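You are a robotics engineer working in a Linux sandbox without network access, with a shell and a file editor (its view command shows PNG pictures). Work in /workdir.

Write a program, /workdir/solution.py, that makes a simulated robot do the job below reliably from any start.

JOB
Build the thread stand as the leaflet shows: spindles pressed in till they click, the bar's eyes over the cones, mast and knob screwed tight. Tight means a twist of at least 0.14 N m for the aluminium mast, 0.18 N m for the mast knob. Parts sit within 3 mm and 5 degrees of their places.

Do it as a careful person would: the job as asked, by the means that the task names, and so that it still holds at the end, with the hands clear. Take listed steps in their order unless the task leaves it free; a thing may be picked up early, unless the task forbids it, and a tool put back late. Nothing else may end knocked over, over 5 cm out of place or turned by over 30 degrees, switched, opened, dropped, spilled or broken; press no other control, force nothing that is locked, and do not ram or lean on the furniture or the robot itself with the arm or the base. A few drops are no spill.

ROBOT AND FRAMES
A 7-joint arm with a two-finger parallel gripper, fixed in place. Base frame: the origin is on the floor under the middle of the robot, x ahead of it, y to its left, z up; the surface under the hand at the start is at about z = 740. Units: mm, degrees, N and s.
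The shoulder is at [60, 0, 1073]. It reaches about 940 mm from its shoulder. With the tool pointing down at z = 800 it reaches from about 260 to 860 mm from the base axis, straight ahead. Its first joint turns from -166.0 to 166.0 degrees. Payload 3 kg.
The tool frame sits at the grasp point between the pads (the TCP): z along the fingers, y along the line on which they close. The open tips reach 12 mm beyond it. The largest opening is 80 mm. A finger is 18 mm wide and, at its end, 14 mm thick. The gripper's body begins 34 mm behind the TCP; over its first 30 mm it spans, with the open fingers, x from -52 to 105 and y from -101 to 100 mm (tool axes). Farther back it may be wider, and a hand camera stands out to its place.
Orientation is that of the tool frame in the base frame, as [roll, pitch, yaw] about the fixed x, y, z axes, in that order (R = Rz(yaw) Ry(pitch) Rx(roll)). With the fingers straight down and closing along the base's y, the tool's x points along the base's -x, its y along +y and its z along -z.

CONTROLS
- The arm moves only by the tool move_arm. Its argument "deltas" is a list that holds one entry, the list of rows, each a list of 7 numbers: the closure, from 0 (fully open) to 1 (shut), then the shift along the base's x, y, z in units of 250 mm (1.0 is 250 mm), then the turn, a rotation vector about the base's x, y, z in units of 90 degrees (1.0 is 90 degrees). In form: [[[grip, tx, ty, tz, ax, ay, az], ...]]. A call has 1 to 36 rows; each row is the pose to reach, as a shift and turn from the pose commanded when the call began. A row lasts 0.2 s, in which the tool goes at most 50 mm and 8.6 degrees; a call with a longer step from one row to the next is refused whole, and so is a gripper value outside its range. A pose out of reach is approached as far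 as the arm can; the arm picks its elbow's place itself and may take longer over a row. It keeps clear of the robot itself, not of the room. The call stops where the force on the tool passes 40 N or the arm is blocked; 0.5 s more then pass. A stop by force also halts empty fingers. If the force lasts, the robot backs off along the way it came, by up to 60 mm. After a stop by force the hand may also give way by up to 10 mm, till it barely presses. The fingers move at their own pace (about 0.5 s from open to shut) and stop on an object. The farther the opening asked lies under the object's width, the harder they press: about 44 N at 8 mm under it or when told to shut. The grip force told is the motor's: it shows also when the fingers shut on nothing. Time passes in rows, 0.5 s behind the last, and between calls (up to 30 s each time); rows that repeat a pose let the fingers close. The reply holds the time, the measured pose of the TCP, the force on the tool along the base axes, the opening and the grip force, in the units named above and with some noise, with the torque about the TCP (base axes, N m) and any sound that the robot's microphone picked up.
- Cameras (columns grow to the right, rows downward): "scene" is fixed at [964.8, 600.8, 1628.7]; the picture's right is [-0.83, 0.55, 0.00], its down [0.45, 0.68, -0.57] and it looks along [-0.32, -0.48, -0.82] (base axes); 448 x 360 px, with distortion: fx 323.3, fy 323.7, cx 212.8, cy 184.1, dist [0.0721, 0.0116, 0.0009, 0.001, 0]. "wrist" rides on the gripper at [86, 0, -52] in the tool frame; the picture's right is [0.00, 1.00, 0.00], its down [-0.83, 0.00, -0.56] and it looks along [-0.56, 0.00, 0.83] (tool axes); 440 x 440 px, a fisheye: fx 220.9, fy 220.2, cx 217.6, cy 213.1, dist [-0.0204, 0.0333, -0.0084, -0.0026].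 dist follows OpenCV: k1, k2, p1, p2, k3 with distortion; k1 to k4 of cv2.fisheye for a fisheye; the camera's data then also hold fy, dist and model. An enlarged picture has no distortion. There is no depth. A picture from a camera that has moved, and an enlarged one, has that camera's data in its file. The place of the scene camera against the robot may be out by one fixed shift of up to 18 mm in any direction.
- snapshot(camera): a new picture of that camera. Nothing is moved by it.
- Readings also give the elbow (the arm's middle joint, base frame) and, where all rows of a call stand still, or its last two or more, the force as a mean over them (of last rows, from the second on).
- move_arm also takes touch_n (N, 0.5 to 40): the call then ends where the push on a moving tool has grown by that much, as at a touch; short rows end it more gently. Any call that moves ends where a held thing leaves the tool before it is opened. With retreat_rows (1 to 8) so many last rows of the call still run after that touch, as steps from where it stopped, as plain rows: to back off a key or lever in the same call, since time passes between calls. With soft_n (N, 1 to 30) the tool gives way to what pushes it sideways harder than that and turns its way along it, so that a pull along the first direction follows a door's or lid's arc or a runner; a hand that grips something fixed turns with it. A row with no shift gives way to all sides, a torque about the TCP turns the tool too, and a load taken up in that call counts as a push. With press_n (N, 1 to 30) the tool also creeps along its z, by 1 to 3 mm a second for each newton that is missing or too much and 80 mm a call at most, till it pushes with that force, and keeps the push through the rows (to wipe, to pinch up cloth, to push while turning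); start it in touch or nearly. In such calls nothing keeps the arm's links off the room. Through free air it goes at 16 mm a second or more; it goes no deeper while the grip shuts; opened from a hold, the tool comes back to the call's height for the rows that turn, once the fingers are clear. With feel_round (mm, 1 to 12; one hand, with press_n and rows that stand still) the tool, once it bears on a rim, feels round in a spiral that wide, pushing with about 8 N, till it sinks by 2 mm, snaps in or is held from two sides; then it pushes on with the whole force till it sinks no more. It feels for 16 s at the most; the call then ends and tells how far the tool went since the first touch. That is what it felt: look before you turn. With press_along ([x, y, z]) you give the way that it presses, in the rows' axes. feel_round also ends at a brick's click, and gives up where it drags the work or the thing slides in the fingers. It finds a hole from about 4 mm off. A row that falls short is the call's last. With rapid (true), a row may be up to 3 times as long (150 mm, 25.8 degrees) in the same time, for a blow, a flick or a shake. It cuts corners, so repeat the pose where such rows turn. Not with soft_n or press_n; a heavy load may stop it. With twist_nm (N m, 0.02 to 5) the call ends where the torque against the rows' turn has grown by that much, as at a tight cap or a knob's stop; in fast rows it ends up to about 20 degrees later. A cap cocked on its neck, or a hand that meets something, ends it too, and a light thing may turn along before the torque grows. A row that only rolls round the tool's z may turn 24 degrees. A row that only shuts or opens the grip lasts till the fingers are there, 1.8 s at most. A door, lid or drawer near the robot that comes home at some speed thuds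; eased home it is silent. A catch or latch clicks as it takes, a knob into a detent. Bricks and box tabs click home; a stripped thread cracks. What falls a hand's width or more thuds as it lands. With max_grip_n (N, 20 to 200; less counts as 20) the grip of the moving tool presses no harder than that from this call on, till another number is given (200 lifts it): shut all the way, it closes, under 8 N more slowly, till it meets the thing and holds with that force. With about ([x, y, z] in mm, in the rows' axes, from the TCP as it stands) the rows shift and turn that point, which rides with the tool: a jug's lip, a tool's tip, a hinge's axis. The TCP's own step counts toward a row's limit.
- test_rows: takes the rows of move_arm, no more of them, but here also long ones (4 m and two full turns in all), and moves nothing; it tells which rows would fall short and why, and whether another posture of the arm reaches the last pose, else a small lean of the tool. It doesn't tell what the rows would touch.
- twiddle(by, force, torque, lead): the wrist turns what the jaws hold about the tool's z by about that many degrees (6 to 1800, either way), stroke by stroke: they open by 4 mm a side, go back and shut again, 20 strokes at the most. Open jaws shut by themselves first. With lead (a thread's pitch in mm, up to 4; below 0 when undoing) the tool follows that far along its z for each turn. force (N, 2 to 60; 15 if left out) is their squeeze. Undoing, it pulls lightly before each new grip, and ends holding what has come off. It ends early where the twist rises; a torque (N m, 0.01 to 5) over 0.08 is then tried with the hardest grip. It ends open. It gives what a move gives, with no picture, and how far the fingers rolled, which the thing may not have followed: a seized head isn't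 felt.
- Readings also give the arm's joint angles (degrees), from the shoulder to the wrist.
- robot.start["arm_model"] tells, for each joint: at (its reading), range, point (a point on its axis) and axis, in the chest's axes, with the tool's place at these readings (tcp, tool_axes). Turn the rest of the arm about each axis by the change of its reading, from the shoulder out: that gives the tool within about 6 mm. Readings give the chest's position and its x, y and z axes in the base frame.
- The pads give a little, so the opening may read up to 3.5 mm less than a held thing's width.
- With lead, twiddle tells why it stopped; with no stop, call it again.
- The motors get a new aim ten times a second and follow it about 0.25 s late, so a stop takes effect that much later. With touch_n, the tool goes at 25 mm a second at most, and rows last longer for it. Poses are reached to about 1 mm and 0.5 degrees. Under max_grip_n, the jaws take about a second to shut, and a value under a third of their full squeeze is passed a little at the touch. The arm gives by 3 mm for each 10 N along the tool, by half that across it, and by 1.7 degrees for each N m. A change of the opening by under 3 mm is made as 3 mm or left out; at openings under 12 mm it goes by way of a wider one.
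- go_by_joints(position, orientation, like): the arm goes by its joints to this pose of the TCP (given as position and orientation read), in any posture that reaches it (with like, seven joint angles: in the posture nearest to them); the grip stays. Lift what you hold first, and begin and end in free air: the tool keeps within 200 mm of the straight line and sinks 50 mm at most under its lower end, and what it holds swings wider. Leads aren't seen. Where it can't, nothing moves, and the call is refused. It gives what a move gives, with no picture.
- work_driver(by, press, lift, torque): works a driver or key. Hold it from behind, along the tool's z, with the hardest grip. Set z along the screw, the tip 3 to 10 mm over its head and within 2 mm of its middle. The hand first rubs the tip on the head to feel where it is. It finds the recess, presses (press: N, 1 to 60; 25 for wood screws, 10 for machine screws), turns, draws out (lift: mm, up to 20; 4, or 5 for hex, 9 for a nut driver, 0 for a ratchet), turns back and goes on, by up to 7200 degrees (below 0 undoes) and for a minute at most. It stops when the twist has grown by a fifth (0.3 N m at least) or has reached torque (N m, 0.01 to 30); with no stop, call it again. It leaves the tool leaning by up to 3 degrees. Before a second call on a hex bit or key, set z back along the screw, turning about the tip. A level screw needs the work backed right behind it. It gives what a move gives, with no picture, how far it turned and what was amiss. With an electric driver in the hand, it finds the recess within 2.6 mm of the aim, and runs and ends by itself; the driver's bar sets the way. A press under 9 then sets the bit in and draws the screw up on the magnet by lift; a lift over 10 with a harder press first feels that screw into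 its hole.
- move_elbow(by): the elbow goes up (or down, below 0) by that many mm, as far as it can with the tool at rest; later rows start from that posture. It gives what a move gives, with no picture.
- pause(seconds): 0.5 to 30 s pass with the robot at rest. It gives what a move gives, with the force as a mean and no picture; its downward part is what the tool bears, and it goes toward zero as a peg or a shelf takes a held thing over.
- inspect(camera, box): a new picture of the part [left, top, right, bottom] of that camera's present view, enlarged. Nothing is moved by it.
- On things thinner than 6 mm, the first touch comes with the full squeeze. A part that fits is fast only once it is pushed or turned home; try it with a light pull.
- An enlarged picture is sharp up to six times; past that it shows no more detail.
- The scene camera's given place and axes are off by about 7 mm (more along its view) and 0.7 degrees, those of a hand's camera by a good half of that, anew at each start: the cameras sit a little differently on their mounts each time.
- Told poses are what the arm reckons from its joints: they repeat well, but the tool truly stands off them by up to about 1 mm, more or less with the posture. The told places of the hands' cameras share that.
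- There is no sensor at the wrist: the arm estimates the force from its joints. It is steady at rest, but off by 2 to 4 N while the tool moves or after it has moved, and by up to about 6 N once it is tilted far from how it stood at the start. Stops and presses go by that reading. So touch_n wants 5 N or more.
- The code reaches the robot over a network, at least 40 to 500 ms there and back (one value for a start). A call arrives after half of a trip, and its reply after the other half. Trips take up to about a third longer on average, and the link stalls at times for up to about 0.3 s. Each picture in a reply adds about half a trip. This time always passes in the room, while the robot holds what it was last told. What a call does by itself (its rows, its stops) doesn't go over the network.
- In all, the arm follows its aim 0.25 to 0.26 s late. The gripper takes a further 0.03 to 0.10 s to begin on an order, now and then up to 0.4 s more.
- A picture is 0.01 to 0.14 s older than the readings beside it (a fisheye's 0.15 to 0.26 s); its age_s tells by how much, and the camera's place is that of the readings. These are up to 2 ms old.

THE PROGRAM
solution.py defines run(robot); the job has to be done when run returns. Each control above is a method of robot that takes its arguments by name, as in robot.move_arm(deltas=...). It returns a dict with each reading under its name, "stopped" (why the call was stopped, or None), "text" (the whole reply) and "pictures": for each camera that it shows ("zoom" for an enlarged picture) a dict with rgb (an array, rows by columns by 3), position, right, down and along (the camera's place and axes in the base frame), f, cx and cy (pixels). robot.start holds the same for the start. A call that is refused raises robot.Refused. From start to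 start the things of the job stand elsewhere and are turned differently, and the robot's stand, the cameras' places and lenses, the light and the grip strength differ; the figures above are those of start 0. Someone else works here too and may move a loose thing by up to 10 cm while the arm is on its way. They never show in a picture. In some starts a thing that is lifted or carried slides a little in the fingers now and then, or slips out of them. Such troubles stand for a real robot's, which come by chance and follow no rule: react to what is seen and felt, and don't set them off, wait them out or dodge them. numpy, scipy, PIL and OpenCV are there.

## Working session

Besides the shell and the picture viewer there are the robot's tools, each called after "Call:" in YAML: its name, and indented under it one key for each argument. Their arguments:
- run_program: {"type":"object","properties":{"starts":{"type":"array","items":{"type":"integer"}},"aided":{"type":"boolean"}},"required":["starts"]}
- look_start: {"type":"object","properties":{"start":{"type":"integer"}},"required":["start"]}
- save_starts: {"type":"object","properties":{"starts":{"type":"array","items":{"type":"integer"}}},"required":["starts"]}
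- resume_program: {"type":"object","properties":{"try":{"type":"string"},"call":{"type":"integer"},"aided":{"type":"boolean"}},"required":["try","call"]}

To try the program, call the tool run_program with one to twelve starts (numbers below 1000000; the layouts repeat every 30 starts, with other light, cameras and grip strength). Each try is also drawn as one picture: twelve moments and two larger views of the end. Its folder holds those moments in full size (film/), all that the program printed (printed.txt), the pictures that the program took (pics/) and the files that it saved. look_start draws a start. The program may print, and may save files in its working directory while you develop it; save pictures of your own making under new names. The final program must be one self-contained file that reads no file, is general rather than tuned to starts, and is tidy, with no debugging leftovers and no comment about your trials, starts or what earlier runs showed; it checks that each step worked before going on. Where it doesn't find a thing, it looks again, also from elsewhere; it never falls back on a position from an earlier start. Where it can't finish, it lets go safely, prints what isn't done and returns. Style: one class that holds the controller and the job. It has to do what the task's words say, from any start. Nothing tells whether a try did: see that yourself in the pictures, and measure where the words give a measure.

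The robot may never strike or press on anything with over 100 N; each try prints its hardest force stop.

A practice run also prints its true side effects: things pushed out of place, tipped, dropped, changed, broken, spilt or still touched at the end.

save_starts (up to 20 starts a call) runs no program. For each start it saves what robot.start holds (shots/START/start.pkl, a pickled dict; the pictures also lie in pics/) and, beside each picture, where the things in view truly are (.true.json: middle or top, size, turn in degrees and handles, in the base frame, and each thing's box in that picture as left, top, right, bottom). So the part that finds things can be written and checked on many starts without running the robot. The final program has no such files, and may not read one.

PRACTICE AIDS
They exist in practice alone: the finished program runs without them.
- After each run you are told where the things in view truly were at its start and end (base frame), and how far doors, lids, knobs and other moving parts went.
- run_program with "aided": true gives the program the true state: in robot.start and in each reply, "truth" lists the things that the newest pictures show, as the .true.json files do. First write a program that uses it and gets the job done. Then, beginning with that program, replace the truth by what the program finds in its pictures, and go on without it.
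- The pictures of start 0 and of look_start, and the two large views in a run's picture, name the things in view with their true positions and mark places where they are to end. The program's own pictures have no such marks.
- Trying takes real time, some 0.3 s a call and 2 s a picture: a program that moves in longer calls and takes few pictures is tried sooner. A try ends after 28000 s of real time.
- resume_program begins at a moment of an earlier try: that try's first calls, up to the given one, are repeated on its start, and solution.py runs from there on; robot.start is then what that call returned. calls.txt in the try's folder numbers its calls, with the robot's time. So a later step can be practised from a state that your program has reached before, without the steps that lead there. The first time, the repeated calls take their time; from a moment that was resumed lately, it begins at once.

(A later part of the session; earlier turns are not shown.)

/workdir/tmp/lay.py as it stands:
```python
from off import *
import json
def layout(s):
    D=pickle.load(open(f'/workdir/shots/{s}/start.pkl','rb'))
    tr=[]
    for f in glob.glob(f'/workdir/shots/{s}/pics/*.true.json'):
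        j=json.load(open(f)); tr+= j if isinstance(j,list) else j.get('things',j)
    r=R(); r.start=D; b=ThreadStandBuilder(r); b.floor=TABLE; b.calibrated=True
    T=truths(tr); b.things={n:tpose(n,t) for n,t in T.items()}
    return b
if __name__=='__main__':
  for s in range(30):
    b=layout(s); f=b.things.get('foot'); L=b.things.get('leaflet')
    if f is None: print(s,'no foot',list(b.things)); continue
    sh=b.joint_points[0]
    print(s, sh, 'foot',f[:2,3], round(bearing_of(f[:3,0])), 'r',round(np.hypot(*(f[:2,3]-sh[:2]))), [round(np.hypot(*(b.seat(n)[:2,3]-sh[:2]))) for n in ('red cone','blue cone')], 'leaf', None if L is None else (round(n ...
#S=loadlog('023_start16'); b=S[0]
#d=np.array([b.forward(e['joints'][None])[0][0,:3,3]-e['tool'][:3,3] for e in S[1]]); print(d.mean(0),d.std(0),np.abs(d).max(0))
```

```bash
cd /workdir; cat src/g_handle.py
```

```text
    # ------------------------------------------------------------------ handling parts

    def rise(self, height):
        self.follow(self.line(self.aim, shifted(self.aim, height * UP), step=15.0))

    def comes_loose(self):
        """Lifts the gripped part out of where it is. If it is fast or bears something else, lets go of it."""
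        start, name = self.aim, self.held
        on_stand = np.hypot(*(self.things[name] - self.seat(name))[:2, 3]) < 12
        height = 2 * HOVER + on_stand * HANDLING[kind_of(name)].entry
        stopped = self.slide(shifted(start, height * UP), step=5.0, touch_n=12)
        if not self.holding():
            raise Setback(f'the {name} has slipped out')
        if stopped:
            self.slide(start, step=2.0, touch_n=12)
            self.let_go()
        return not stopped

    def pick_up(self, name, tool, in_hand, views):
        self.take(name, tool, in_hand, views)
        if not self.comes_loose():
            raise Setback(f'the {name} does not come loose')

    def holding(self):
        return self.held is not None and self.opening > 4

    def take(self, name, tool, in_hand, views=()):
        """Comes straight down on a part and grips it. With the views it was measured in, it looks once more."""
        self.set_opening(self.opening_for(name, in_hand))
        self.travel(shifted(tool, 2 * HOVER * UP))
        self.lift_elbow()
        if views:
            planned, before = tool, self.things[name]
            seen = self.refine(name, [*views, self.picture_of(name)])
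            tool = self.things[name] @ np.linalg.inv(before) @ tool
            if not seen or not near(planned, tool, 4, 10):
                raise Setback(f'the {name} has been moved')
        self.slide(shifted(tool, 1.6 * HOVER * UP))
        self.slide(tool, step=5.0, touch_n=10)
        if not near(self.tool, tool, 2.5, 2):
            raise Setback(f'the fingers met something at the {name}')
        self.set_opening(0)
        if not -7 < self.opening - self.width_in(name, in_hand) < 4:
            raise Setback(f'the {name} is not in the fingers')
        miss = (np.linalg.inv(self.tool) @ tool)[:3, 3]
        self.held, self.in_hand = name, shifted(in_hand, miss * (1, 0, 1))
        self.picked, self.misses = Pick(self.in_hand, -self.tool[2, :3]), 0

    def let_go(self, height=2 * HOVER):
        name, self.held = self.held, None
        self.set_opening(self.opening_for(name, self.in_hand))
        self.rise(height)

    def held_pose(self, name, looks, swings):
        """Where a part shows in the hand, and its score. It may have slid along the pads or turned between them."""
        tool, pads, views = self.tool, pose((0, 0, 3)), [views[-1] for views in looks]

        def fitted(in_hand, slack, reach):
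            return np.linalg.inv(tool) @ self.fit(name, tool @ in_hand, views, slack, tool @ pads, reach)

        def merits(in_hands, blur):
            support, length = self.held_support(name, in_hands, looks, blur)
            return support @ FLANK_WEIGHT / outline, 0.5 * support[:, 1] / (length[:, 1] + 0.05)
        roll = 10.0 if abs(self.picked.in_hand[2, 1]) > 0.05 else 0.2
        gripped = fitted(self.picked.in_hand, np.array([0, 0.8, 0, roll, 0, 0]), 2.0)
        downs = unit(np.array([-tool[2, :3], self.picked.down]) * (1, 0, 1))
        downs = downs[:1 + (angle_between(*downs) > 20)]
        down, slides, swings = (grid.ravel() for grid in np.meshgrid(range(len(downs)), SLIDES, swings))
        poses = self.nudged(name, gripped, np.c_[slides[:, None] * downs[down], np.outer(swings, (0, 1, 0))], pads)
        doubt = 0.005 * np.log1p(np.abs(slides)) + 0.01 * np.log1p(np.abs(swings)) + 0.04 * (swings != 0)
        outline = (self.held_support(name, poses[swings == 0], looks, 0.7)[1] @ FLANK_WEIGHT).max()
        merit = np.concatenate([sum(merits(some, 0.7)) for some in np.array_split(poses, 9)]) - doubt
        bests = list({np.argmax(merit - (np.abs(swings) > limit)) for limit in (0, 5, 20, 90)})
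        fits = np.array([fitted(poses[best], HELD_SLACK, 1.5) for best in bests])
        scores, flanks = merits(fits, 0.5)
        best = np.argmax(scores + flanks - doubt[bests])
        return fits[best], scores[best] - doubt[bests[best]]

    def look_at_load(self):
        if not self.holding():
            raise Setback(f'the {self.held} has slipped out')
        views = [self.close_up(self.tool[:3, 3], 80)]
        if np.ptp(self.bounds(kind_of(self.held)), axis=0).max() > 60:
            views.append(self.close_up(apply(self.things[self.held], [(0, 0, 10)])[0], 220 if self.held == 'bar' else 90))
        return views

    def likely_swings(self):
        """How the held part may have turned between the pads, as sets of angles to try one after the other.

        One that hangs in balance and has touched nothing is expected to slide at most. The mast's shaft lies fast
        in the pads' groove.
        """
        in_hand, down = self.picked
        if self.held == 'mast' and abs(in_hand[0, 2]) > 0.9:
            return [[0.0]]
        lever = np.cross(apply(in_hand, [self.middle(self.held)])[0] - (0, 0, 3), down)[1]
        steady = abs(lever) < 8 and angle_between(-self.tool[2, :3], down) < 20 and not self.misses
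        return [[0.0], SWINGS] if steady else [SWINGS]

    def check_hold(self):
        """Looks at the held part. What seems to be a shift is looked at again from higher up, before another background."""
        name, looks, trials = self.held, [[view] for view in self.look_at_load()], self.likely_swings()
        in_hand, score = self.held_pose(name, looks, trials[0])
        if score > SEEN_IN_HAND and near(in_hand, self.in_hand, 1.3, 2):
            return
        self.rise(HOVER)
        looks = [views + [view] for views, view in zip(looks, self.look_at_load())]
        for swings in trials:
            in_hand, score = self.held_pose(name, looks, swings)
            if score > SEEN_IN_HAND:
                if not near(in_hand, self.in_hand, 1.3, 2):
                    self.in_hand = in_hand
                return

    def foot_in_place(self):
        """Sees whether the foot stands where it did, if enough of it shows from here."""
        view, before = self.close_up(self.centre('foot'), 230), self.things['foot']
        shown = self.edge_matches('foot', before, view, 1.0)
        if not shown or len(shown[0]) < 0.3 * len(flat_look('foot')[0]):
            return True
        return self.refine('foot', [view]) and near(self.things['foot'], before, 2, 1.5)

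    def bring(self, name):
        """Carries the held part over its seat. Gives the tool's pose for taking it down there."""
        handling, located = HANDLING[kind_of(name)], False
        for _ in range(5):
            best = self.seat_tool(name, self.in_hand, self.around())
            if best is None:
                self.put_aside()
                raise Setback(f'the {name} needs another grip')
            on_foot = np.linalg.inv(self.things['foot']) @ best[1] @ self.in_hand
            self.travel(shifted(best[1], (handling.entry - handling.low + HOVER) * UP))
            self.lift_elbow()
            if not located and not self.foot_in_place():
                located = bool(self.locate('foot'))
                continue
            self.check_hold()
            goal = self.things['foot'] @ on_foot @ np.linalg.inv(self.in_hand)
            if near(goal, best[1], 4, 4):
                return goal
        raise Setback(f'the {name} does not keep still in the hand')

    def clicked(self):
        return 'snap' in self.heard or 'click' in self.heard

    def lower(self, name, goal):
        """Takes the held part down into its fit. After two misses it also tries round about."""
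        spindle, handling = kind_of(name) == 'spindle', HANDLING[kind_of(name)]
        depth = handling.entry - handling.low
        asides = [np.zeros(3), *ring(0, 0, 0, handling.play, 6)[:, :3], *ring(0, 0, 0, 1.9 * handling.play, 9)[:, :3]]

        def height():
            return self.tool[2, 3] - goal[2, 3] + handling.low
        for aside in asides if self.misses > 1 else asides[:1]:
            above = shifted(goal, aside + (depth + 6) * UP)
            self.follow(self.line(self.aim, above, step=15.0))
            self.slide(shifted(goal, aside - 4 * UP), step=2.0 if depth < 20 else 3.5, touch_n=10)
            beside = (spindle or name in THREADS) and height() < handling.low - 2.5
            if spindle and self.holding() and handling.inside < height() < handling.entry + (-1 if aside.any() else 5):
                self.call('move_arm', deltas=[[[self.closure] + [0.0] * 6] * 4], press_n=14, feel_round=4,
                          press_along=[0, 0, -1])
            if not self.holding():
                raise Setback(f'the {name} has slipped out')
            if height() < handling.inside and not beside or spindle and self.clicked():
                return
            self.rise(max(0, above[2, 3] - self.aim[2, 3]))
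            if beside:
                break
        self.misses += 1
        raise Setback(f'the {name} does not go into its place')

    def grip_in_line(self, name, lean):
        """Has a part that stands in its fit in the fingers, with the tool within `lean` degrees of its axis."""
        seat = self.seat(name)
        height = (self.things[name] - seat)[2, 3]
        if self.held:
            if angle_between(self.tool[:3, 2], -UP) < lean and np.hypot(*(self.tool - seat)[:2, 3]) < 1.2 * lean:
                return
            self.let_go()
            height = max(height, HANDLING[kind_of(name)].low)
        self.things[name] = shifted(seat, height * UP)
        straight = [(merit, in_hand) for merit, in_hand in self.holds(name) if angle_between(in_hand[:3, 2], -UP) < lean]
        for _, tool, in_hand in self.grips(name, self.things[name], self.things, straight):
            return self.take(name, tool, in_hand)
        raise Setback(f'the {name} cannot be taken from above')

    def push_down(self):
        """Pushes down in short steps till a click, a firm force or a slip, and eases off again."""
        lowest = self.tool[2, 3] - 5
        for _ in range(10):
            if not self.clicked() and self.tool[2, 3] > lowest and self.reading['force'][2] < 30:
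                self.slide(shifted(self.aim, -3 * UP), step=1.5, touch_n=20)
        self.slide(self.tool)

    def press_home(self, name):
        """Presses a spindle that stands in its socket in till it clicks; if it slips in the grip, with the fingertips.

        Without a click, a pull tells whether it is fast.
        """
        if not self.clicked():
            self.grip_in_line(name, 15.0)
            self.push_down()
        self.let_go()
        if self.clicked():
            return
        self.set_opening(0)
        top = apply(self.seat(name), [2 * self.middle(name)])[0]
        self.slide(pose(top - 12 * self.aim[:3, 2], self.aim[:3, :3]), step=2.0, touch_n=8)
        self.push_down()
        self.rise(HOVER)
        if not self.clicked():
            self.grip_in_line(name, 15.0)
            if self.comes_loose():
                self.misses += 1
                raise Setback(f'the {name} has not clicked')

    def roll(self, angle):
        """Turns the tool about its z. Tells whether a high twist has stopped it."""
        return 'torque' in (self.slide(self.aim @ pose(axes=yawed(angle)), twist_nm=MOST_TWIST) or '')

    def last_turn(self, name):
        """Turns a thread's head on in short strokes till it has twice borne a firm twist. Gives the lesser of the two.

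        The wrist's reading drifts while the arm moves, so the twist is read as what goes when the fingers open.
        """
        self.roll(min(0.0, 30 - self.joints[6]))
        twists = [0.0, 0.0]
        for _ in range(12):
            if sorted(twists)[-2] > FIRM_TWIST:
                break
            self.set_opening(0)
            stopped, loaded = self.roll(6.0), np.array(self.reading['wrist_torque'])
            self.set_opening(self.opening_for(name, self.in_hand))
            twists.append(MOST_TWIST if stopped else (self.reading['wrist_torque'] - loaded) @ self.tool[:3, 2])
        return sorted(twists)[-2]

    def twiddle(self, name, by):
        """Turns a part on along its thread with a light grip. Tells whether the twist rose."""
        self.held, thread = None, THREADS[name]
        return bool(self.call('twiddle', by=by, force=20, torque=thread.tight + 0.07, lead=thread.pitch)['stopped'])

    def screw_near(self, name):
        """Runs a part down its thread, but leaves most of the last turn. One that is still held has just been put on."""
        seat, thread = self.seat(name), THREADS[name]
        height = thread.length if self.held else min((self.things[name] - seat)[2, 3], thread.length)
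        turns = height / thread.pitch - 0.7
        if turns > 0.5:
            self.grip_in_line(name, 2.5)
            for _ in range(3):
                if self.twiddle(name, 360 * turns / 3):
                    break
            self.set_opening(self.opening_for(name, self.in_hand))
            self.rise(2 * HOVER)

    def screw_tight(self, name, runs):
        """Takes a part to the end of its thread in at most so many runs, then tightens it."""
        self.grip_in_line(name, 2.5)
        enough, twist = THREADS[name].tight + 0.03, 0.0
        for left in reversed(range(runs)):
            if twist < enough and (self.twiddle(name, 800) or not left):
                twist = self.last_turn(name)
        self.rise(2 * HOVER)
        if twist < enough:
            raise Setback(f'the {name} has not come tight')

    def swing_bar(self, angle):
        """Takes the bar by an end and turns it about the mast. Tells whether it could."""
        seat = self.seat('bar')
        arc = seat @ pose(axes=yawed(np.linspace(0, angle, 2 + int(abs(angle) / 3)))) @ np.linalg.inv(seat)
        others = {name: where for name, where in self.things.items() if name != 'bar'}
        ends = [(merit, in_hand) for merit, in_hand in self.holds('bar') if abs(in_hand[0, 3]) > 30]
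        for _, tool, in_hand in self.grips('bar', self.things['bar'], self.things, ends):
            joints, room = self.postures(arc @ tool)
            if (room.min() > 5 and np.ptp(joints[:, 6]) < 180
                    and self.clearance(arc @ tool, joints, self.opening_for('bar', in_hand), things=others).min() > 1):
                self.take('bar', tool, in_hand)
                self.run_rows(arc[1:] @ self.aim, touch_n=10)
                self.let_go()
                return True
        return False

    def put_aside(self):
        """Puts the held part down at a free place, from where it can be taken and seated."""
        parking = self.parking(self.held, [self.in_hand])
        if parking is None:
            raise Setback(f'there is no place for the {self.held}')
        self.put_down(parking[1])

    def put_down(self, tool):
        name, where = self.held, tool @ self.in_hand
        self.travel(shifted(tool, HOVER * UP))
        self.check_hold()
        tool = where @ np.linalg.inv(self.in_hand)
        self.follow(self.line(self.aim, shifted(tool, 12 * UP), step=15.0))
        self.slide(shifted(tool, -3 * UP), step=2.0, touch_n=8)
        self.let_go()
        self.things[name] = self.settled(name, self.things[name])

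    def set_aside(self, name, views):
        """Moves a part to a better place, if it can be picked up. Tells whether it did."""
        grips = self.best_grips(name, self.things[name])
        parking = grips and self.parking(name, [in_hand for _, _, in_hand in grips])
        if parking:
            self.pick_up(name, *grips[parking[0]][1:], views)
            self.put_down(parking[1])
        return bool(parking)

    def shove(self, name):
        """Moves a part with the fingertips, if possible to where it has more grips; a bar on its edge tips over.

        Tells whether it could.
        """
        def grips_after(shift):
            return len(list(self.grips(name, shifted(self.things[name], shift), self.things)))
        now, chosen = grips_after(0), None
        for shift in self.shifts(name):
            move = self.stroke_for(name, shift)
            if move and grips_after(shift) > now + 1:
                chosen = shift, move
                break
            if move and not chosen:
                chosen = shift, move
        if not chosen:
            return False
        shift, (start, end, drags) = chosen
        self.set_opening(0)
        self.travel(shifted(start, 2 * HOVER * UP))
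        self.lift_elbow()
        if drags:
            self.slide(shifted(start, 12 * UP), step=8.0, touch_n=8)
            self.slide(shifted(start, -4 * UP), step=1.0, touch_n=5)
            self.slide(shifted(self.aim, shift), step=4.0, press_n=7, press_along=[0, 0, -1])
        elif not self.slide(start, step=5.0, touch_n=8):
            self.slide(end, step=4.0, touch_n=8)
            self.slide(between(self.aim, start, 0.15), step=4.0)
        self.things[name] = shifted(self.things[name], shift)
        self.rise(2 * HOVER)
        return True

    def fetch_foot(self, name):
        """Draws the foot a little nearer by its near socket if a part's seat is too far out. Tells whether it did."""
        foot, others = self.things['foot'], {other: where for other, where in self.things.items() if other != 'foot'}
        outward = (self.seat(name)[:3, 3] - self.joint_points[0]) * (1, 1, 0)
        length = min(np.linalg.norm(outward) - EASY_REACH, 46)
        socket = -np.copysign(SOCKET_X, foot[:3, 0] @ outward), 0, SOCKET_TOP + 2
        tools = foot @ pose(socket, tool_axes(np.arange(0, 360, 15.0)))
        for aside in (0, 15, -15, 30, -30) if length > 10 else ():
            shift = -length * yawed(aside) @ unit(outward)
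            spare = np.minimum(*(self.spare_room(ends, others, (0, 15, 2 * HOVER), 40.0)
                                 for ends in (tools, shifted(tools, shift))))
            if spare.max() > 0 and self.has_way('foot', shift):
                self.take('foot', tools[spare.argmax()], np.linalg.inv(tools[spare.argmax()]) @ foot)
                self.slide(shifted(self.aim, shift), step=3.0, touch_n=32)
                self.let_go()
                self.locate('foot')
                return True
        return False

    def in_the_way(self, name):
        """A loose part that keeps the hand from this one, or None."""
        def apart(other):
            return np.linalg.norm(self.centre(other) - self.centre(name))

        def grips_without(gone):
            return len(list(self.grips(name, self.things[name], {key: self.things[key] for key in self.things.keys() - gone})))
        others = [other for other in SEATS if other in self.things and other not in (name, *self.built) and apart(other) < 220]
        others.sort(key=lambda other: (kind_of(other) in ('spindle', 'mast'), apart(other)))
        now = grips_without(())
        for gone in itertools.chain(itertools.combinations(others, 1), itertools.combinations(others, 2)):
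            if grips_without(gone) > now:
                return gone[0]
        return None

    def choose_grip(self, name, views):
        """A grip that will seat the part at its turn, and the views in which it was last measured.

        Where there is none, the part is moved first, or else what is in the way.
        """
        for _ in range(5):
            things = self.world_at(name)
            grip = self.direct_grip(name, self.things[name], things)
            if grip:
                return *grip[1:], views
            if not any(self.seat_tool(name, in_hand, things) for _, in_hand in self.holds(name)):
                if not self.fetch_foot(name):
                    raise Setback(f'the place of the {name} is out of reach')
            elif not self.set_aside(name, views):
                other = self.in_the_way(name)
                if not (other and self.set_aside(other, self.locate(other)) or self.shove(name)):
                    break
            views = self.locate(name)
        raise Setback(f'the {name} cannot be gripped')
```

```bash
cd /workdir; cat src/h_job.py src/z_run.py; sed -n 1,85p src/b_motion.py
```

```text
    # ------------------------------------------------------------------ the job

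    def off_seat(self, name):
        """Looks at a part on the stand. Gives its distance from its seat, its lean, and for the bar how far it is askew."""
        built, self.built = self.built, [other for other in self.built if other != name]
        self.things[name] = self.seat(name)
        try:
            if not self.measure(name):
                raise Setback(f'the {name} is not seen in its place')
        finally:
            self.built = built
        miss = np.linalg.inv(self.seat(name)) @ self.things[name]
        return (np.linalg.norm(apply(miss, [self.middle(name)]) - self.middle(name)), angle_between(miss[:3, 2], UP),
                ((bearing_of(miss[:3, 0]) + 90) % 180 - 90) * (name == 'bar'))

    def sits(self, name):
        distance, lean, askew = self.off_seat(name)
        return distance < 2.8 and lean < 3.5 and abs(askew) < 4.5

    def straighten_bar(self):
        """Sets the bar's eyes over the cones. Once the knob is tight, the bar can no longer be turned."""
        for limit in (1.3, 1.7, 2.1, 2.5):
            askew = self.off_seat('bar')[2]
            if abs(askew) < limit or not self.swing_bar(-askew) and abs(askew) < 3.5:
                return
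        raise Setback('the bar stays askew')

    def entered(self, name):
        """Whether a part that has to be pressed or screwed home already stands in its fit."""
        miss = np.linalg.inv(self.seat(name)) @ self.things[name]
        return (np.hypot(*miss[:2, 3]) < 6 and angle_between(miss[:3, 2], UP) < 10
                and -4 < miss[2, 3] < HANDLING[kind_of(name)].entry and (name in THREADS or 'spindle' in name))

    def mount(self, name):
        """One step of the leaflet."""
        kind, self.heard = kind_of(name), ''
        if self.held != name:
            if self.held:
                self.put_aside()
            views = self.locate(name)
            if not self.entered(name):
                self.pick_up(name, *self.choose_grip(name, views))
        elif self.misses == 2:
            self.locate('foot')
        if self.held:
            self.lower(name, self.bring(name))
        if kind == 'spindle':
            return self.press_home(name)
        if name == 'knob':
            self.screw_near(name)
            self.things[name] = shifted(self.seat(name), TIPS_OFF_BAR * UP)
            self.straighten_bar()
            self.screw_tight(name, runs=1)
        elif name == 'mast':
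            self.screw_tight(name, runs=3)
        else:
            self.let_go(HANDLING[kind].entry - HANDLING[kind].low + HOVER)
        if not self.sits(name):
            raise Setback(f'the {name} does not sit in its place')

    def prepare(self):
        self.survey()
        self.calibrate()

    def make_ready(self, name):
        """Moves a part now if the half-built stand would leave no way to take it to its seat."""
        if self.held:
            self.put_aside()
        if name in self.things and not self.direct_grip(name, self.things[name], self.world_at(name)):
            self.choose_grip(name, self.locate(name))

    def recover(self):
        """Gets the hand free after a setback. A part that is still held stays in it."""
        if self.held and not self.holding():
            del self.things[self.held]
            self.held = None
        if not self.held and self.opening < 60:
            self.set_opening(self.opening + 10)
        if self.clearance(self.tool[None], load=self.load_points())[0] < 15 and self.floor == TABLE:
            self.slide(shifted(self.aim, 2 * HOVER * UP), step=5.0, touch_n=20)

    def attempt(self, step, *arguments, tries=6):
        """Runs a step, and again after each setback. Tells whether it worked."""
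        for _ in range(tries):
            try:
                step(*arguments)
                return True
            except (Setback, self.robot.Refused) as setback:
                print(f'Setback: {setback}.')
                self.recover()
        return False

    def finish(self):
        """Sees that the bar has stayed straight, and takes the hand clear."""
        if self.held:
            self.put_aside()
        if 'bar' in self.built and not self.sits('bar'):
            self.built.remove('bar')
        self.overview(bearing_of(self.centre('foot')))

    def run(self):
        if self.attempt(self.prepare):
            for name in SEATS:
                self.attempt(self.make_ready, name, tries=2)
            for name in SEATS:
                if not self.attempt(self.mount, name):
                    break
                self.built.append(name)
                self.move_built()
            self.attempt(self.finish, tries=2)
        left = [name for name in SEATS if name not in self.built]
        print('Not done: ' + ', '.join(left) + '.' if left else 'The thread stand is built.')


def run(robot):
    ThreadStandBuilder(robot).run()


class ThreadStandBuilder:

    def __init__(self, robot):
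        self.robot = robot
        self.reading = robot.start
        self.aim = self.tool
        self.heard = ''
        model = robot.start['arm_model']
        chest = pose(robot.start['chest position'], np.array(robot.start['chest axes']).T)
        self.joint_zero = np.array(model['at'], float)
        self.joint_range = np.array(model['range'], float)
        self.joint_points = apply(chest, model['point'])
        self.joint_axes = unit(np.array(model['axis']) @ chest[:3, :3].T)
        self.tool_zero = chest @ pose(model['tcp'], Rotation.from_matrix(np.array(model['tool_axes']).T).as_matrix())
        self.hand_skin = skin(HAND_BOXES, HAND_ROUNDS)
        self.finger_skin = skin(FINGER_BOXES, gap=6.0)
        self.closure = float(np.clip(1 - robot.start['gripper_width'] / 80, 0, 1))
        self.camera_error = np.zeros(6)
        self.floor = TABLE + LEAFLET_TOP
        self.overviews = []
        self.first_overviews = []
        self.ruled_out = []
        self.calibrated = False
        self.looks = {}
        self.things = {}
        self.held = None
        self.in_hand = None
        self.picked = None
        self.misses = 0
        self.built = []
        self.lenses = {camera: self.view_of(picture, camera == 'wrist')
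                       for camera, picture in robot.start['pictures'].items()}

    # ------------------------------------------------------------------ readings

    def call(self, control, **arguments):
        reply = getattr(self.robot, control)(**arguments)
        if 'position' in reply:
            self.reading = reply
        self.heard += ' '.join(line for line in reply['text'].splitlines() if line.startswith('heard'))
        if self.held:
            self.things[self.held] = self.tool @ self.in_hand
        if control == 'twiddle':
            self.closure = float(np.clip(1 - self.opening / 80, 0, 1))
        if control == 'twiddle' or reply.get('stopped') or 'press_n' in arguments:
            self.aim = self.tool
        return reply

    @property
    def tool(self):
        axes = Rotation.from_euler('xyz', self.reading['orientation'], degrees=True).as_matrix()
        return pose(self.reading['position'], axes)

    @property
    def joints(self):
        return np.array(self.reading['joint angles'], float)

    @property
    def bent_joints(self):
        """The joints to plan from: a fully stretched elbow would not show which way it bends."""
        return np.where(np.arange(7) == 3, np.maximum(self.joints, 38), self.joints)

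    @property
    def opening(self):
        return self.reading['gripper_width']

    # ------------------------------------------------------------------ kinematics

    def forward(self, joints):
        """The tool's poses and the joints' points and axes, for rows of joint angles."""
        angles = np.radians(joints - self.joint_zero)
        axes, shift = np.tile(np.eye(3), (len(joints), 1, 1)), np.zeros((len(joints), 3))
        points, directions = np.empty((2, len(joints), 7, 3))
        for i, (point, (x, y, z)) in enumerate(zip(self.joint_points, self.joint_axes)):
            points[:, i], directions[:, i] = axes @ point + shift, axes @ (x, y, z)
            cross, angle = np.array([[0, -z, y], [z, 0, -x], [-y, x, 0]]), angles[:, i, None, None]
            axes = axes @ (np.eye(3) + np.sin(angle) * cross + (1 - np.cos(angle)) * (cross @ cross))
            shift = points[:, i] - axes @ point
        return pose(shift, axes) @ self.tool_zero, points, directions

    def converge(self, joints, goals, rounds, elbow_up=False):
        """Takes the least joint motion toward the goals, as the arm does. Gives joints and their room."""
        for _ in range(rounds + 1):
```

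```bash
cd /workdir; cat tmp/st.py tmp/t_s.py tmp/off.py exp/job.py exp/res.py exp/x.py; ls runs | tail -20; ls runs/052_start26
```

```text
from covp import *
def state(run,name,k=-1,cond=None):
    b,S=loadlog(run)
    idx=[i for i,e in enumerate(S) if e['what']=='refine' and e['name']==name and len(e['views'])==2 and (cond is None or cond(e))]
    e=S[idx[k]]; restore(b,e); b.aim=b.tool
    b.overviews=[x for x in S[:idx[k]] if x['what']=='survey'][-1]['views']
    b.first_overviews=[x for x in S if x['what']=='survey'][0]['views']
    return b
def fake(b):
    class F(Fake):
        colour_share=ThreadStandBuilder.colour_share
    b.__class__=F; b.ops=[]; return b
CASES={'a':('042_start68','second holder',-1,None),'b':('042_start73','bar',-1,None),
 'c':('042_start77','second spindle',1,None),'d':('042_start77','knob',1,None),
 'e':('040_start63','bar',-1,None)}
def get(k):
    run,name,i,c=CASES[k]; return fake(state(run,name,i,c)),name
if __name__=='__main__':
    ims=[]
    for k in 'abcd':
        b,name=get(k); ims.append(top(b,name,k+' '+name))
        print(k,b.centre(name),b.things[name][:3,2],'r',np.hypot(*(b.centre(name)-b.joint_points[0])[:2]))
        gs=list(b.grips(name,b.things[name],b.things)); print(' grips',[(round(angle_between(ih[:3,2],-UP)),np.linalg.inv(ih)[:3,3].round().tolist(),round(m)) for m,t,ih in gs])
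        print(' places',len(list(b.free_poses(name))), {tuple((w@pose(b.middle(name)))[:2,3].round()) for w in b.free_poses(name)})
    Image.fromarray(tile(ims,4,400)).save('a.png')
from st import *
for k in sys.argv[1]:
    b,name=get(k); t0=time.process_time()
    sl=[]
    b.slide=lambda g,**k: sl.append((g[:3,3].round().tolist(),b.split(g)[0].round().tolist(),k.get('press_n')))
    c0=b.centre(name); print(k,name,solve(b,name),b.ops,round(time.process_time()-t0),c0,b.centre(name),b.things[name][:3,2]); print('   ',sl)
import pickle,sys,glob,numpy as np,cv2,time
sys.path.insert(0,'/workdir'); sys.path.insert(0,'/workdir/tmp')
from core import *
import core
from show import tile
from PIL import Image
np.set_printoptions(precision=2, suppress=True, linewidth=190)
NAMES={'oblong iron foot':'foot','red thread cone':'red cone','blue thread cone':'blue cone','thread guide bar':'bar','aluminium mast':'mast','mast knob':'knob','thread stand leaflet':'leaflet','mast board':'rack','cone board':'tray','wooden spindle':'spindle','cone holder':'holder'}
STARTS=[1,3,4,6,7,8,9,10,12,15,18,19]
def truths(tr):
    out={}
    for t in tr:
        n=NAMES.get(t['name'])
        if not n: continue
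        c=np.array(t['centre'])
        if n in('spindle','holder'):
            if any(k.endswith(n) and np.linalg.norm(np.array(v['centre'])-c)<8 for k,v in out.items()): continue
            n=('second ' if 'first '+n in out else 'first ')+n
        out[n]=t
    return out
def tpose(n,t):
    R=yawed(float(t['yaw'])); return pose(np.array(t['centre'])-R@[0,96.5 if n=='leaflet' else 0,t['size'][2]/2],R)
class R:
    pass
def load(s):
    D=pickle.load(open(glob.glob(f'/workdir/runs/01[01]_start{s}/data.pkl')[0],'rb'))
    r=R(); r.start=dict(D['start'],pictures={}); b=ThreadStandBuilder(r); b.lenses=D['lenses']
    D['T']=truths(D['truth'])
    return b,D
def draw(b,view,items,scale=2):
    im=cv2.resize(view['rgb'],None,fx=scale,fy=scale,interpolation=cv2.INTER_CUBIC); im=np.clip(im*(110/np.median(im)),0,255).astype(np.uint8)
    for n,P in items:
        pts,d,shown=(p[0] for p in b.outline(n,P[None],view)); px,_=b.project(view,pts); ok=b.open_pixels(view,n)[b.pixel_index(view,px)]&shown
        for i in np.flatnonzero(ok):
            c=tuple(int(round(v*16)) for v in (px[i]+.5)*scale-.5); cv2.circle(im,c,20 if i<len(d) else 28,(255,0,255) if i<len(d) else (0,255,255),-1,cv2.LINE_AA,4)
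    return im
def loadlog(run):
    b,S=loadlog0(run)
    for e in S:
        for v in e['views']: v.setdefault('load',None if not e['held'] else apply(e['in_hand'],b.skin_of(e['held'])))
    return b,S
def loadlog0(run):
    D=pickle.load(open(glob.glob(f'/workdir/runs/{run}*/log.pkl')[0],'rb'))
    r=R(); r.start=dict(D['start']); b=ThreadStandBuilder(r)
    return b,D['saved']
def restore(b,e):
    b.things=dict(e['things']); b.camera_error=e['error'].copy(); b.held=e['held']; b.in_hand=e['in_hand']; b.built=list(e['built']); b.floor=TABLE; b.calibrated=True
    b.reading=dict(b.reading); b.reading['position']=e['tool'][:3,3]; b.reading['orientation']=Rotation.from_matrix(e['tool'][:3,:3]).as_euler('xyz',degrees=True); b.reading['joint angles']=e['joints']
    if e['views']: b.reading['gripper_width']=e['views'][-1]['opening']


class Job(Dev):
    true = {}
    raw = []
    saved = []
    def call(self, control, **a):
        r = super().call(control, **a)
        if 'truth' in r and r.get('pictures'):
            self.raw = r['truth']
        if 'position' not in r and self.verbose:
            print(f'  #{self.n} {control}')
        return r
    def err(self, name):
        if name not in self.things: return 'unknown'
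        c = self.centre(name); k = kind_of(name)
        cands = [t for t in self.raw if kind_of(NAMES.get(t['name'], '?')) == k and (k != 'cone' or NAMES[t['name']] == name)]
        s = f'at {c} tilt {angle_between(self.things[name][:3, 2], UP):.1f} yaw {bearing_of(self.things[name][:3, 0]):.1f}'
        if not cands: return s
        t = min(cands, key=lambda t: np.linalg.norm(c - t['centre']))
        return s + f" err {c - t['centre']} true yaw {t['yaw']}"
    def say(self, *a):
        print(f"[{self.reading['clock']:.0f}s cpu {time.process_time():.0f}]", *a)
    def refine(self, name, views):
        ok = super().refine(name, views)
        self.say('refine', name, ok, [round(float(self.score(name, self.things[name][None], [v])[0]), 2) for v in views], self.err(name))
        self.keep('refine', name, views)
        return ok
    def keep(self, what, name, views):
        self.saved.append(dict(what=what, name=name, n=self.n, things=dict(self.things), error=self.camera_error.copy(), truth=self.raw, held=self.held, in_hand=self.in_hand, tool=self.tool, joints=self.joints, built=list(self.built), picked=self.picked and tuple(self.picked), misses=self.misses,
                               views=[{k: (v if k != 'maps' else {}) for k, v in view.items()} for view in views]))
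    def close_up(self, *a, **k):
        self.last = super().close_up(*a, **k)
        self.recent = self.recent[-3:] + [self.last]
        return self.last
    recent = []
    def check_hold(self):
        before = self.in_hand.copy(); self.recent = []
        try:
            super().check_hold()
        finally:
            d = self.in_hand @ np.linalg.inv(before)
            self.things[self.held] = self.tool @ self.in_hand
            self.say('check_hold', self.held, 'shift', d[:3, 3], 'turn', turn_vector(d[:3, :3]), 'score', round(float(self.score(self.held, self.things[self.held][None], [self.last], 0.3)[0]), 2), self.err(self.held))
            self.keep('hold', self.held, self.recent); self.saved[-1]['before'] = before; self.recent = []
    def held_pose(self, name, views, swings):
        where, sc = super().held_pose(name, views, swings)
        a = where @ np.linalg.inv(self.picked.in_hand)
        print('       seen %.2f' % sc, len(views[0]), len(swings), a[:3, 3], turn_vector(a[:3, :3]))
        return where, sc
    def search(self, name, views):
        where, sc = super().search(name, views)
        self.say('search', name, round(float(sc), 2), None if where is None else (apply(where, [self.middle(name)])[0], where[:3, 2]))
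        return where, sc
    def survey(self):
        super().survey()
        for n in self.things: self.say('survey', n, self.err(n) if n not in ('leaflet',) else self.things[n][:3, 3])
        self.keep('survey', None, self.overviews)
    def calibrate(self):
        super().calibrate()
        self.say('calibrated', self.camera_error, self.err('foot'))
        self.keep('calibrated', None, [])
    def take(self, name, tool, in_hand, views=()):
        g = np.linalg.inv(in_hand)
        self.say('take', name, 'point', g[:3, 3], 'tilt', round(float(angle_between(g[:3, 2], -UP)), 1), 'tool', tool[:3, 3], 'lean', self.split(tool))
        super().take(name, tool, in_hand, views)
    def mount(self, name):
        self.say('MOUNT', name)
        super().mount(name)
    def make_ready(self, name):
        self.say('make_ready', name)
        super().make_ready(name)
    def lower(self, name, goal):
        self.say('lower', name, goal[:3, 3], self.split(goal), 'foot', self.err('foot'))
        super().lower(name, goal)
    def off_seat(self, name):
        r = super().off_seat(name)
        self.say('off_seat', name, r)
        return r
    def last_turn(self, name):
        r = super().last_turn(name)
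        self.say('last_turn', name, r)
        return r
    def put_down(self, tool):
        self.say('put_down', self.held, (tool @ self.in_hand)[:3, 3])
        super().put_down(tool)


def logged(job, *a):
    import contextlib
    with open('full.txt', 'w', buffering=1) as f, contextlib.redirect_stdout(f):
        try:
            job.run(*a)
        except Exception:
            import traceback; traceback.print_exc(file=f)
        finally:
            import resource; job.say('END', resource.getrusage(0).ru_maxrss // 1024, 'MB')
            pickle.dump(dict(saved=job.saved, start={k: v for k, v in job.robot.start.items()}), open('log.pkl', 'wb'))
    lines = [l.strip()[:70] for l in open('full.txt') if l.startswith(('Setback', 'Not done', 'The thread', 'Traceback', 'RESULT')) or 'Error' in l]
    out = []
    for l in lines:
        if 'left the tool' in l or 'stopped on the way: stopped in row' in l: l = 'stop on way' + l[42:]
        if l not in out[-3:] and 'injected' not in l: out.append(l)
    print(' | '.join(out).replace('Setback: ', '')[-900:])


def run(robot):
    logged(Job(robot))


def resumed(robot, run, n, cls=None):
    """A Job restored from a run's log as it was at its last record before call n."""
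    import glob
    D = pickle.load(open(glob.glob(f'/workdir/runs/{run}*/log.pkl')[0], 'rb'))
    now = robot.start
    class Proxy:
        start = D['start']
        def __getattr__(self, k): return getattr(robot, k)
    b = (cls or Job)(Proxy())
    e = [e for e in D['saved'] if e['n'] <= n][-1]
    b.things = dict(e['things']); b.camera_error = e['error'].copy(); b.held = e['held']; b.in_hand = e['in_hand']; b.built = list(e['built'])
    b.picked = e.get('picked') and Pick(*e['picked']); b.misses = e.get('misses', 0)
    b.floor = TABLE; b.calibrated = True; b.n = n
    surveys = [s['views'] for s in D['saved'] if s['what'] == 'survey' and s['n'] <= n]
    b.first_overviews, b.overviews = surveys[0], surveys[-1]
    b.reading = now; b.aim = b.tool
    b.closure = 1.0 if now['finger_force'] > 5 else float(np.clip(1 - now['gripper_width'] / 80, 0, 1))
    return b
def yaws(b):
    return {t['name'].split()[-1]: t['yaw'] for t in b.robot.snapshot(camera='scene')['truth'] if t['name'] in ('aluminium mast', 'mast knob', 'thread guide bar', 'oblong iron foot')}

def run(robot):
    b = resumed(robot, '042_start77', 115)
    def job():
        for name in ('second spindle',):
            if b.attempt(b.mount, name): b.built.append(name); b.move_built()
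        print('RESULT', b.built[-1])
    b.run = job
    logged(b)
042_start73
042_start77
043_start73
044_start77
045_start77
046_start20
046_start21
046_start22
046_start23
047_start24
047_start25
047_start26
047_start27
047_start28
047_start29
048_start29
049_start29
050_start29
052_start26
052_start29
calls.txt
film
film.png
full.txt
log.pkl
pics
printed.txt
solution.py
```

```bash
cd /workdir; cat tmp/covp.py tmp/cov.py; grep -v '^  #' runs/052_start26/full.txt | tail -70 | cut -c1-200
```

```text
from cov import *
def top(b,name,label):
    im=np.full((400,400,3),255,np.uint8); c=b.centre(name)[:2]; sh=b.joint_points[0][:2]
    R=yawed(-bearing_of(np.r_[c-sh,0])+90)[:2,:2]
    px=lambda P:np.round(((np.asarray(P)[...,:2]-c)@R.T)*(0.8,-0.8)+200).astype(int)
    for r in (700,800,900): cv2.circle(im,tuple(map(int,px(sh))),int(r*.8),(200,200,255),1)
    L=b.things['leaflet']; cv2.polylines(im,[px(apply(L,[(-210,0,0),(210,0,0),(210,153,0),(-210,153,0)]))],True,(0,0,0),1)
    for n,w in sorted(b.things.items(),key=lambda it:(it[0]==name,it[0] in SEATS)):
        if n=='leaflet': continue
        P=apply(w,skin(BOXES.get(kind_of(n),()),ROUNDS.get(kind_of(n),()),gap=4.0))
        for p,z in zip(px(P),P[:,2]): cv2.circle(im,tuple(map(int,p)),1,(255,0,0) if n==name else (0,0,0) if z>800 else (0,150,0) if z>762 else (190,190,190),-1)
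    cv2.putText(im,label,(3,14),0,0.45,(0,0,255),1); cv2.rectangle(im,(0,0),(399,399),(0,0,0)); return im
if __name__=='__main__':
    ims=[]
    for i in eval(sys.argv[1]):
        b,name,s,tilt=case(i); ims.append(top(b,name,f'{i} {name} {tilt}'))
    Image.fromarray(tile(ims,5,320)).save('a.png')
import os; os.environ['OMP_NUM_THREADS']='1'; os.environ['OPENBLAS_NUM_THREADS']='1'
from lay import *
class Fake(ThreadStandBuilder):
    def locate(self, name): return []
    def colour_share(self, views, places, colour, size):
        return 1.0*(np.abs((bearing_of(places)-bearing_of(self.centre('foot'))+180)%360-180)<45)
    def pick_up(self, name, tool, in_hand, views): self.held,self.in_hand=name,in_hand; self.ops.append('pick '+name)
    def put_down(self, tool): self.things[self.held]=self.settled(self.held,tool@self.in_hand); self.held=None
    def set_opening(self,w): self.reading=dict(self.reading,gripper_width=w)
    def travel(self,g): pass
    def lift_elbow(self): pass
    def slide(self,*a,**k): pass
    def rise(self,h): pass
    def shove(self,name,*a):
        ok=super().shove(name,*a)
        if ok:
            self.ops.append('shove')
            w=self.things[name]
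            if name=='bar' and w[2,2]<0.7:
                c=self.centre(name); self.things[name]=pose((c[0],c[1],c[2]-10),yawed(bearing_of(w[:3,0])))
        return ok
REST={'holder':[.5,.35,.15],'knob':[.5,.1,.4],'bar':[.8,.2],'cone':[.25,.73,.02],'spindle':[0,1],'mast':[0,1]}
NAMESQ=['first holder','second holder','knob','bar','red cone','blue cone','first spindle','second spindle','mast']
def case(i):
    rng=np.random.default_rng(i); s=i%20; name=NAMESQ[(i//20+i)%9]; kind=kind_of(name)
    b=layout(s); b.__class__=Fake; b.ops=[]
    if any(n not in b.things for n in ('foot','leaflet',name)): return None
    if 'rack' not in b.things and 'mast' in b.things: b.things['rack']=b.things['mast']@pose(-np.array(ON_RACK['mast'],float))
    start=b.centre(name); b.things=b.world_at(name); b.built=list(itertools.takewhile(lambda o:o!=name,SEATS))
    for n in b.things:
        if kind_of(n) in('holder','knob','cone') and n not in b.built:
            c=b.centre(n); h=b.middle(n)[2]
            if kind_of(n)=='cone' and c[2]<780:
                ax=yawed(bearing_of(b.things[n][:3,0]))@turn([95.,0,0]); b.things[n]=pose(c-ax@b.middle(n),ax)
    k=rng.choice(len(REST[kind]),p=REST[kind]); tilt,h=RESTS[kind][k]
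    body=b.skin_of(name); body=np.vstack([body,(body-b.middle(name))*(1,1,.3)+b.middle(name),(body-b.middle(name))*(.3,.3,1)+b.middle(name)]); others=[(n,w) for n,w in b.things.items() if n!=name]
    for _ in range(300):
        t=rng.uniform(.1,1); p=start*(1-t)+t*b.seat(name)[:3,3]+rng.normal(size=3)*rng.choice([25,50,90])
        ax=yawed(rng.uniform(0,360))@turn([float(tilt),0,0])
        for sup in (0,8,16):
            w=pose(np.r_[p[:2],TABLE+sup+h]-ax@b.middle(name),ax)
            if b.room_at(apply(w,body),others).min()>-1.2 and min(b.room_at(apply(v,b.skin_of(n)),[(name,w)]).min() for n,v in others if n!='leaflet')>-1.2 and (sup==0 or b.room_at(np.r_[p[:2],TABLE+sup-1][None],others)[0]<0): break
        else: continue
        break
    else: return None
    b.things[name]=w; b.overviews=[]; b.aim=b.tool
    return b,name,s,tilt
def solve(b,name):
    for _ in range(2):
        try:
            b.choose_grip(name,[]); return 'ok'
        except Setback as e: msg=str(e)
    return msg
def one(i):
    c=case(i)
    if not c: return
    b,name,s,tilt=c; t0=time.process_time(); p=b.centre(name); L=apply(np.linalg.inv(b.things['leaflet']),[p])[0]; F=apply(np.linalg.inv(b.things['foot']),[p])[0]
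    res=solve(b,name)
    print(i,s,name.replace(' ','_'),tilt,'OK' if res=='ok' else 'FAIL',f'r={np.hypot(p[0]-60,p[1]):.0f} leaf={L[:2].round()} foot={F[:2].round()} z={p[2]:.0f} {time.process_time()-t0:.0f}s',b.ops,flush=True)
if __name__=='__main__':
    from multiprocessing import Pool
    ids=eval(sys.argv[1])
    with Pool(2) as P: list(P.imap_unordered(one,ids))
[861s cpu 162] survey mast at [598.45 500.18 858.1 ] tilt 0.0 yaw 28.0 err [-0.55  1.18  0.1 ] true yaw 83.0
[861s cpu 162] survey bar at [482.21 634.51 759.89] tilt 1.4 yaw 104.4 err [ 0.21  1.51 -0.11] true yaw 105.0
[861s cpu 162] survey first holder at [547.22 472.97 786.1 ] tilt 0.0 yaw 28.0 err [0.22 1.97 0.1 ] true yaw 31.0
[861s cpu 162] survey red cone at [701.02 175.99 789.2 ] tilt 1.0 yaw -106.0 err [ 1.02  1.99 -2.8 ] true yaw 69.0
[861s cpu 162] survey blue cone at [676.93  46.46 784.35] tilt 1.8 yaw -0.0 err [ 0.93 -2.54 -7.65] true yaw -119.0
[861s cpu 162] survey knob at [338.76 639.71 755.17] tilt 8.1 yaw 0.3 err [0.76 0.71 2.17] true yaw 128.0
[861s cpu 162] survey rack at [431.94 646.17 754.  ] tilt 0.0 yaw 104.8
[861s cpu 162] survey tray at [797.09 282.35 744.  ] tilt 0.0 yaw 122.0 err [0.09 1.35 0.  ] true yaw 122.0
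[861s cpu 162] survey second holder at [708.13 467.4  760.39] tilt 116.7 yaw 121.1 err [0.13 1.4  0.39] true yaw -85.0
[871s cpu 162] refine second holder True [0.67] at [708.85 467.39 763.09] tilt 115.4 yaw 120.3 err [0.85 1.39 3.09] true yaw -85.0
[878s cpu 162] refine second holder True [0.7, 0.59] at [707.91 466.6  759.89] tilt 115.6 yaw 120.4 err [-0.09  0.6  -0.11] true yaw -85.0
[922s cpu 175] refine second holder False [0.0] at [747.82 469.24 759.89] tilt 115.6 yaw 120.4 err [29.82 -0.76  0.89] true yaw -85.0
[943s cpu 180] search second holder 0.56 (array([718.14, 471.27, 759.81]), array([ 0.79,  0.43, -0.44]))
[943s cpu 180] survey foot at [598.45 500.18 757.6 ] tilt 0.0 yaw 28.0 err [-0.55  1.18  0.6 ] true yaw 28.0
[943s cpu 180] survey leaflet [465.3  364.97 740.  ]
[943s cpu 180] survey first spindle at [547.22 472.97 808.6 ] tilt 0.0 yaw 28.0 err [ 0.22  1.97 -0.4 ] true yaw 88.0
[943s cpu 180] survey second spindle at [649.67 527.38 808.6 ] tilt 0.0 yaw 28.0 err [-0.33  1.38 -0.4 ] true yaw 69.0
[943s cpu 180] survey mast at [598.45 500.18 858.1 ] tilt 0.0 yaw 28.0 err [-0.55  1.18  0.1 ] true yaw 83.0
[943s cpu 180] survey bar at [482.17 634.43 759.71] tilt 3.2 yaw 104.5 err [ 0.17  1.43 -0.29] true yaw 105.0
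[943s cpu 180] survey first holder at [547.22 472.97 786.1 ] tilt 0.0 yaw 28.0 err [0.22 1.97 0.1 ] true yaw 31.0
[943s cpu 180] survey red cone at [702.52 174.02 790.66] tilt 0.1 yaw -106.0 err [ 2.52  0.02 -1.34] true yaw 69.0
[943s cpu 180] survey blue cone at [676.93  46.46 784.35] tilt 1.8 yaw -0.0 err [ 0.93 -2.54 -7.65] true yaw -119.0
[943s cpu 180] survey knob at [336.99 641.02 751.  ] tilt 8.4 yaw -0.0 err [-1.01  2.02 -2.  ] true yaw 128.0
[943s cpu 180] survey rack at [431.94 646.17 754.  ] tilt 0.0 yaw 104.8
[943s cpu 180] survey tray at [797.09 282.35 744.  ] tilt 0.0 yaw 122.0 err [0.09 1.35 0.  ] true yaw 122.0
[943s cpu 180] survey second holder at [718.14 471.27 759.81] tilt 116.2 yaw 118.8 err [0.14 1.27 0.81] true yaw -85.0
[952s cpu 181] refine second holder True [0.61] at [719.02 471.49 762.27] tilt 114.7 yaw 118.5 err [1.02 1.49 3.27] true yaw -85.0
[959s cpu 182] refine second holder True [0.64, 0.59] at [718.19 470.88 759.68] tilt 114.7 yaw 118.6 err [0.19 0.88 0.68] true yaw -85.0
[1004s cpu 196] refine second holder False [0.0] at [758.17 469.68 759.68] tilt 114.7 yaw 118.6 err [34.17 -0.32  0.68] true yaw -89.0
[1023s cpu 201] search second holder 0.58 (array([724.58, 471.28, 758.95]), array([ 0.84,  0.32, -0.43]))
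[1023s cpu 201] survey foot at [598.45 500.18 757.6 ] tilt 0.0 yaw 28.0 err [-0.55  1.18  0.6 ] true yaw 28.0
[1023s cpu 201] survey leaflet [465.3  364.97 740.  ]
[1023s cpu 201] survey first spindle at [547.22 472.97 808.6 ] tilt 0.0 yaw 28.0 err [ 0.22  1.97 -0.4 ] true yaw 88.0
[1023s cpu 201] survey second spindle at [649.67 527.38 808.6 ] tilt 0.0 yaw 28.0 err [-0.33  1.38 -0.4 ] true yaw 69.0
[1023s cpu 201] survey mast at [598.45 500.18 858.1 ] tilt 0.0 yaw 28.0 err [-0.55  1.18  0.1 ] true yaw 83.0
[1023s cpu 201] survey bar at [482.21 634.03 760.33] tilt 4.4 yaw 104.8 err [0.21 1.03 0.33] true yaw 105.0
[1023s cpu 201] survey first holder at [547.22 472.97 786.1 ] tilt 0.0 yaw 28.0 err [0.22 1.97 0.1 ] true yaw 31.0
[1023s cpu 201] survey red cone at [702.52 174.02 790.66] tilt 0.1 yaw -106.0 err [ 2.52  0.02 -1.34] true yaw 69.0
[1023s cpu 201] survey blue cone at [677.57  46.95 783.49] tilt 1.0 yaw 0.0 err [ 1.57 -2.05 -8.51] true yaw -119.0
[1023s cpu 201] survey knob at [337.66 640.05 753.55] tilt 10.0 yaw 0.7 err [-0.34  1.05  0.55] true yaw 128.0
[1023s cpu 201] survey rack at [431.94 646.17 754.  ] tilt 0.0 yaw 104.8
[1023s cpu 201] survey tray at [797.09 282.35 744.  ] tilt 0.0 yaw 122.0 err [0.09 1.35 0.  ] true yaw 122.0
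[1023s cpu 201] survey second holder at [724.58 471.28 758.95] tilt 115.6 yaw 109.9 err [ 0.58  1.28 -0.05] true yaw -89.0
[1032s cpu 201] refine second holder True [0.68] at [724.55 471.7  763.  ] tilt 114.6 yaw 112.2 err [0.55 1.7  4.  ] true yaw -89.0
[1040s cpu 202] refine second holder True [0.62, 0.58] at [723.35 470.86 759.53] tilt 114.6 yaw 112.2 err [-0.65  0.86  0.53] true yaw -89.0
[1083s cpu 215] refine second holder True [0.58] at [738.54 473.3  758.39] tilt 111.9 yaw 111.0 err [ 2.54  0.3  -0.61] true yaw -90.0
[1088s cpu 216] refine second holder True [0.56, 0.59] at [736.29 473.14 759.55] tilt 114.4 yaw 111.7 err [0.29 0.14 0.55] true yaw -90.0
[1132s cpu 228] refine second holder True [0.63] at [755.97 471.1  760.16] tilt 114.1 yaw 101.6 err [-1.03  0.1   1.16] true yaw -101.0
[1136s cpu 229] refine second holder True [0.64, 0.56] at [756.18 471.07 759.64] tilt 114.3 yaw 101.6 err [-0.82  0.07  0.64] true yaw -101.0
Setback: the second holder cannot be gripped.
[1139s cpu 229] MOUNT second holder
[1141s cpu 229] refine second holder True [0.56] at [755.9  470.47 760.58] tilt 114.0 yaw 101.5 err [-1.1  -0.53  1.58] true yaw -101.0
[1145s cpu 230] refine second holder True [0.55, 0.68] at [756.13 471.11 759.38] tilt 114.5 yaw 101.6 err [-0.87  0.11  0.38] true yaw -101.0
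[1184s cpu 244] refine second holder True [0.59] at [777.35 484.35 756.66] tilt 112.1 yaw 112.6 err [ 0.35  1.35 -2.34] true yaw -89.0
[1191s cpu 244] refine second holder True [0.6, 0.69] at [776.74 483.77 759.81] tilt 114.7 yaw 113.1 err [-0.26  0.77  0.81] true yaw -89.0
Setback: the second holder cannot be gripped.
[1199s cpu 250] MOUNT second holder
[1201s cpu 250] refine second holder True [0.71] at [777.14 483.95 759.15] tilt 117.1 yaw 112.1 err [0.14 0.95 0.15] true yaw -89.0
[1205s cpu 251] refine second holder True [0.67, 0.62] at [776.95 483.89 758.99] tilt 114.6 yaw 112.9 err [-0.05  0.89 -0.01] true yaw -89.0
Setback: the second holder cannot be gripped.
[1213s cpu 256] MOUNT second holder
[1215s cpu 257] refine second holder True [0.62] at [776.65 483.4  759.94] tilt 114.2 yaw 112.9 err [-0.35  0.4   0.94] true yaw -89.0
[1219s cpu 257] refine second holder True [0.62, 0.69] at [776.67 483.39 759.83] tilt 114.3 yaw 112.8 err [-0.33  0.39  0.83] true yaw -89.0
Setback: the second holder cannot be gripped.
[1227s cpu 263] MOUNT second holder
[1229s cpu 263] refine second holder True [0.69] at [777.3  483.51 758.94] tilt 117.4 yaw 112.1 err [ 0.3   0.51 -0.06] true yaw -89.0
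[1233s cpu 264] refine second holder True [0.68, 0.61] at [776.64 483.4  759.95] tilt 114.2 yaw 112.8 err [-0.36  0.4   0.95] true yaw -89.0
Setback: the second holder cannot be gripped.
Not done: second holder, red cone, blue cone, bar, knob.
[1249s cpu 270] END 581 MB
```

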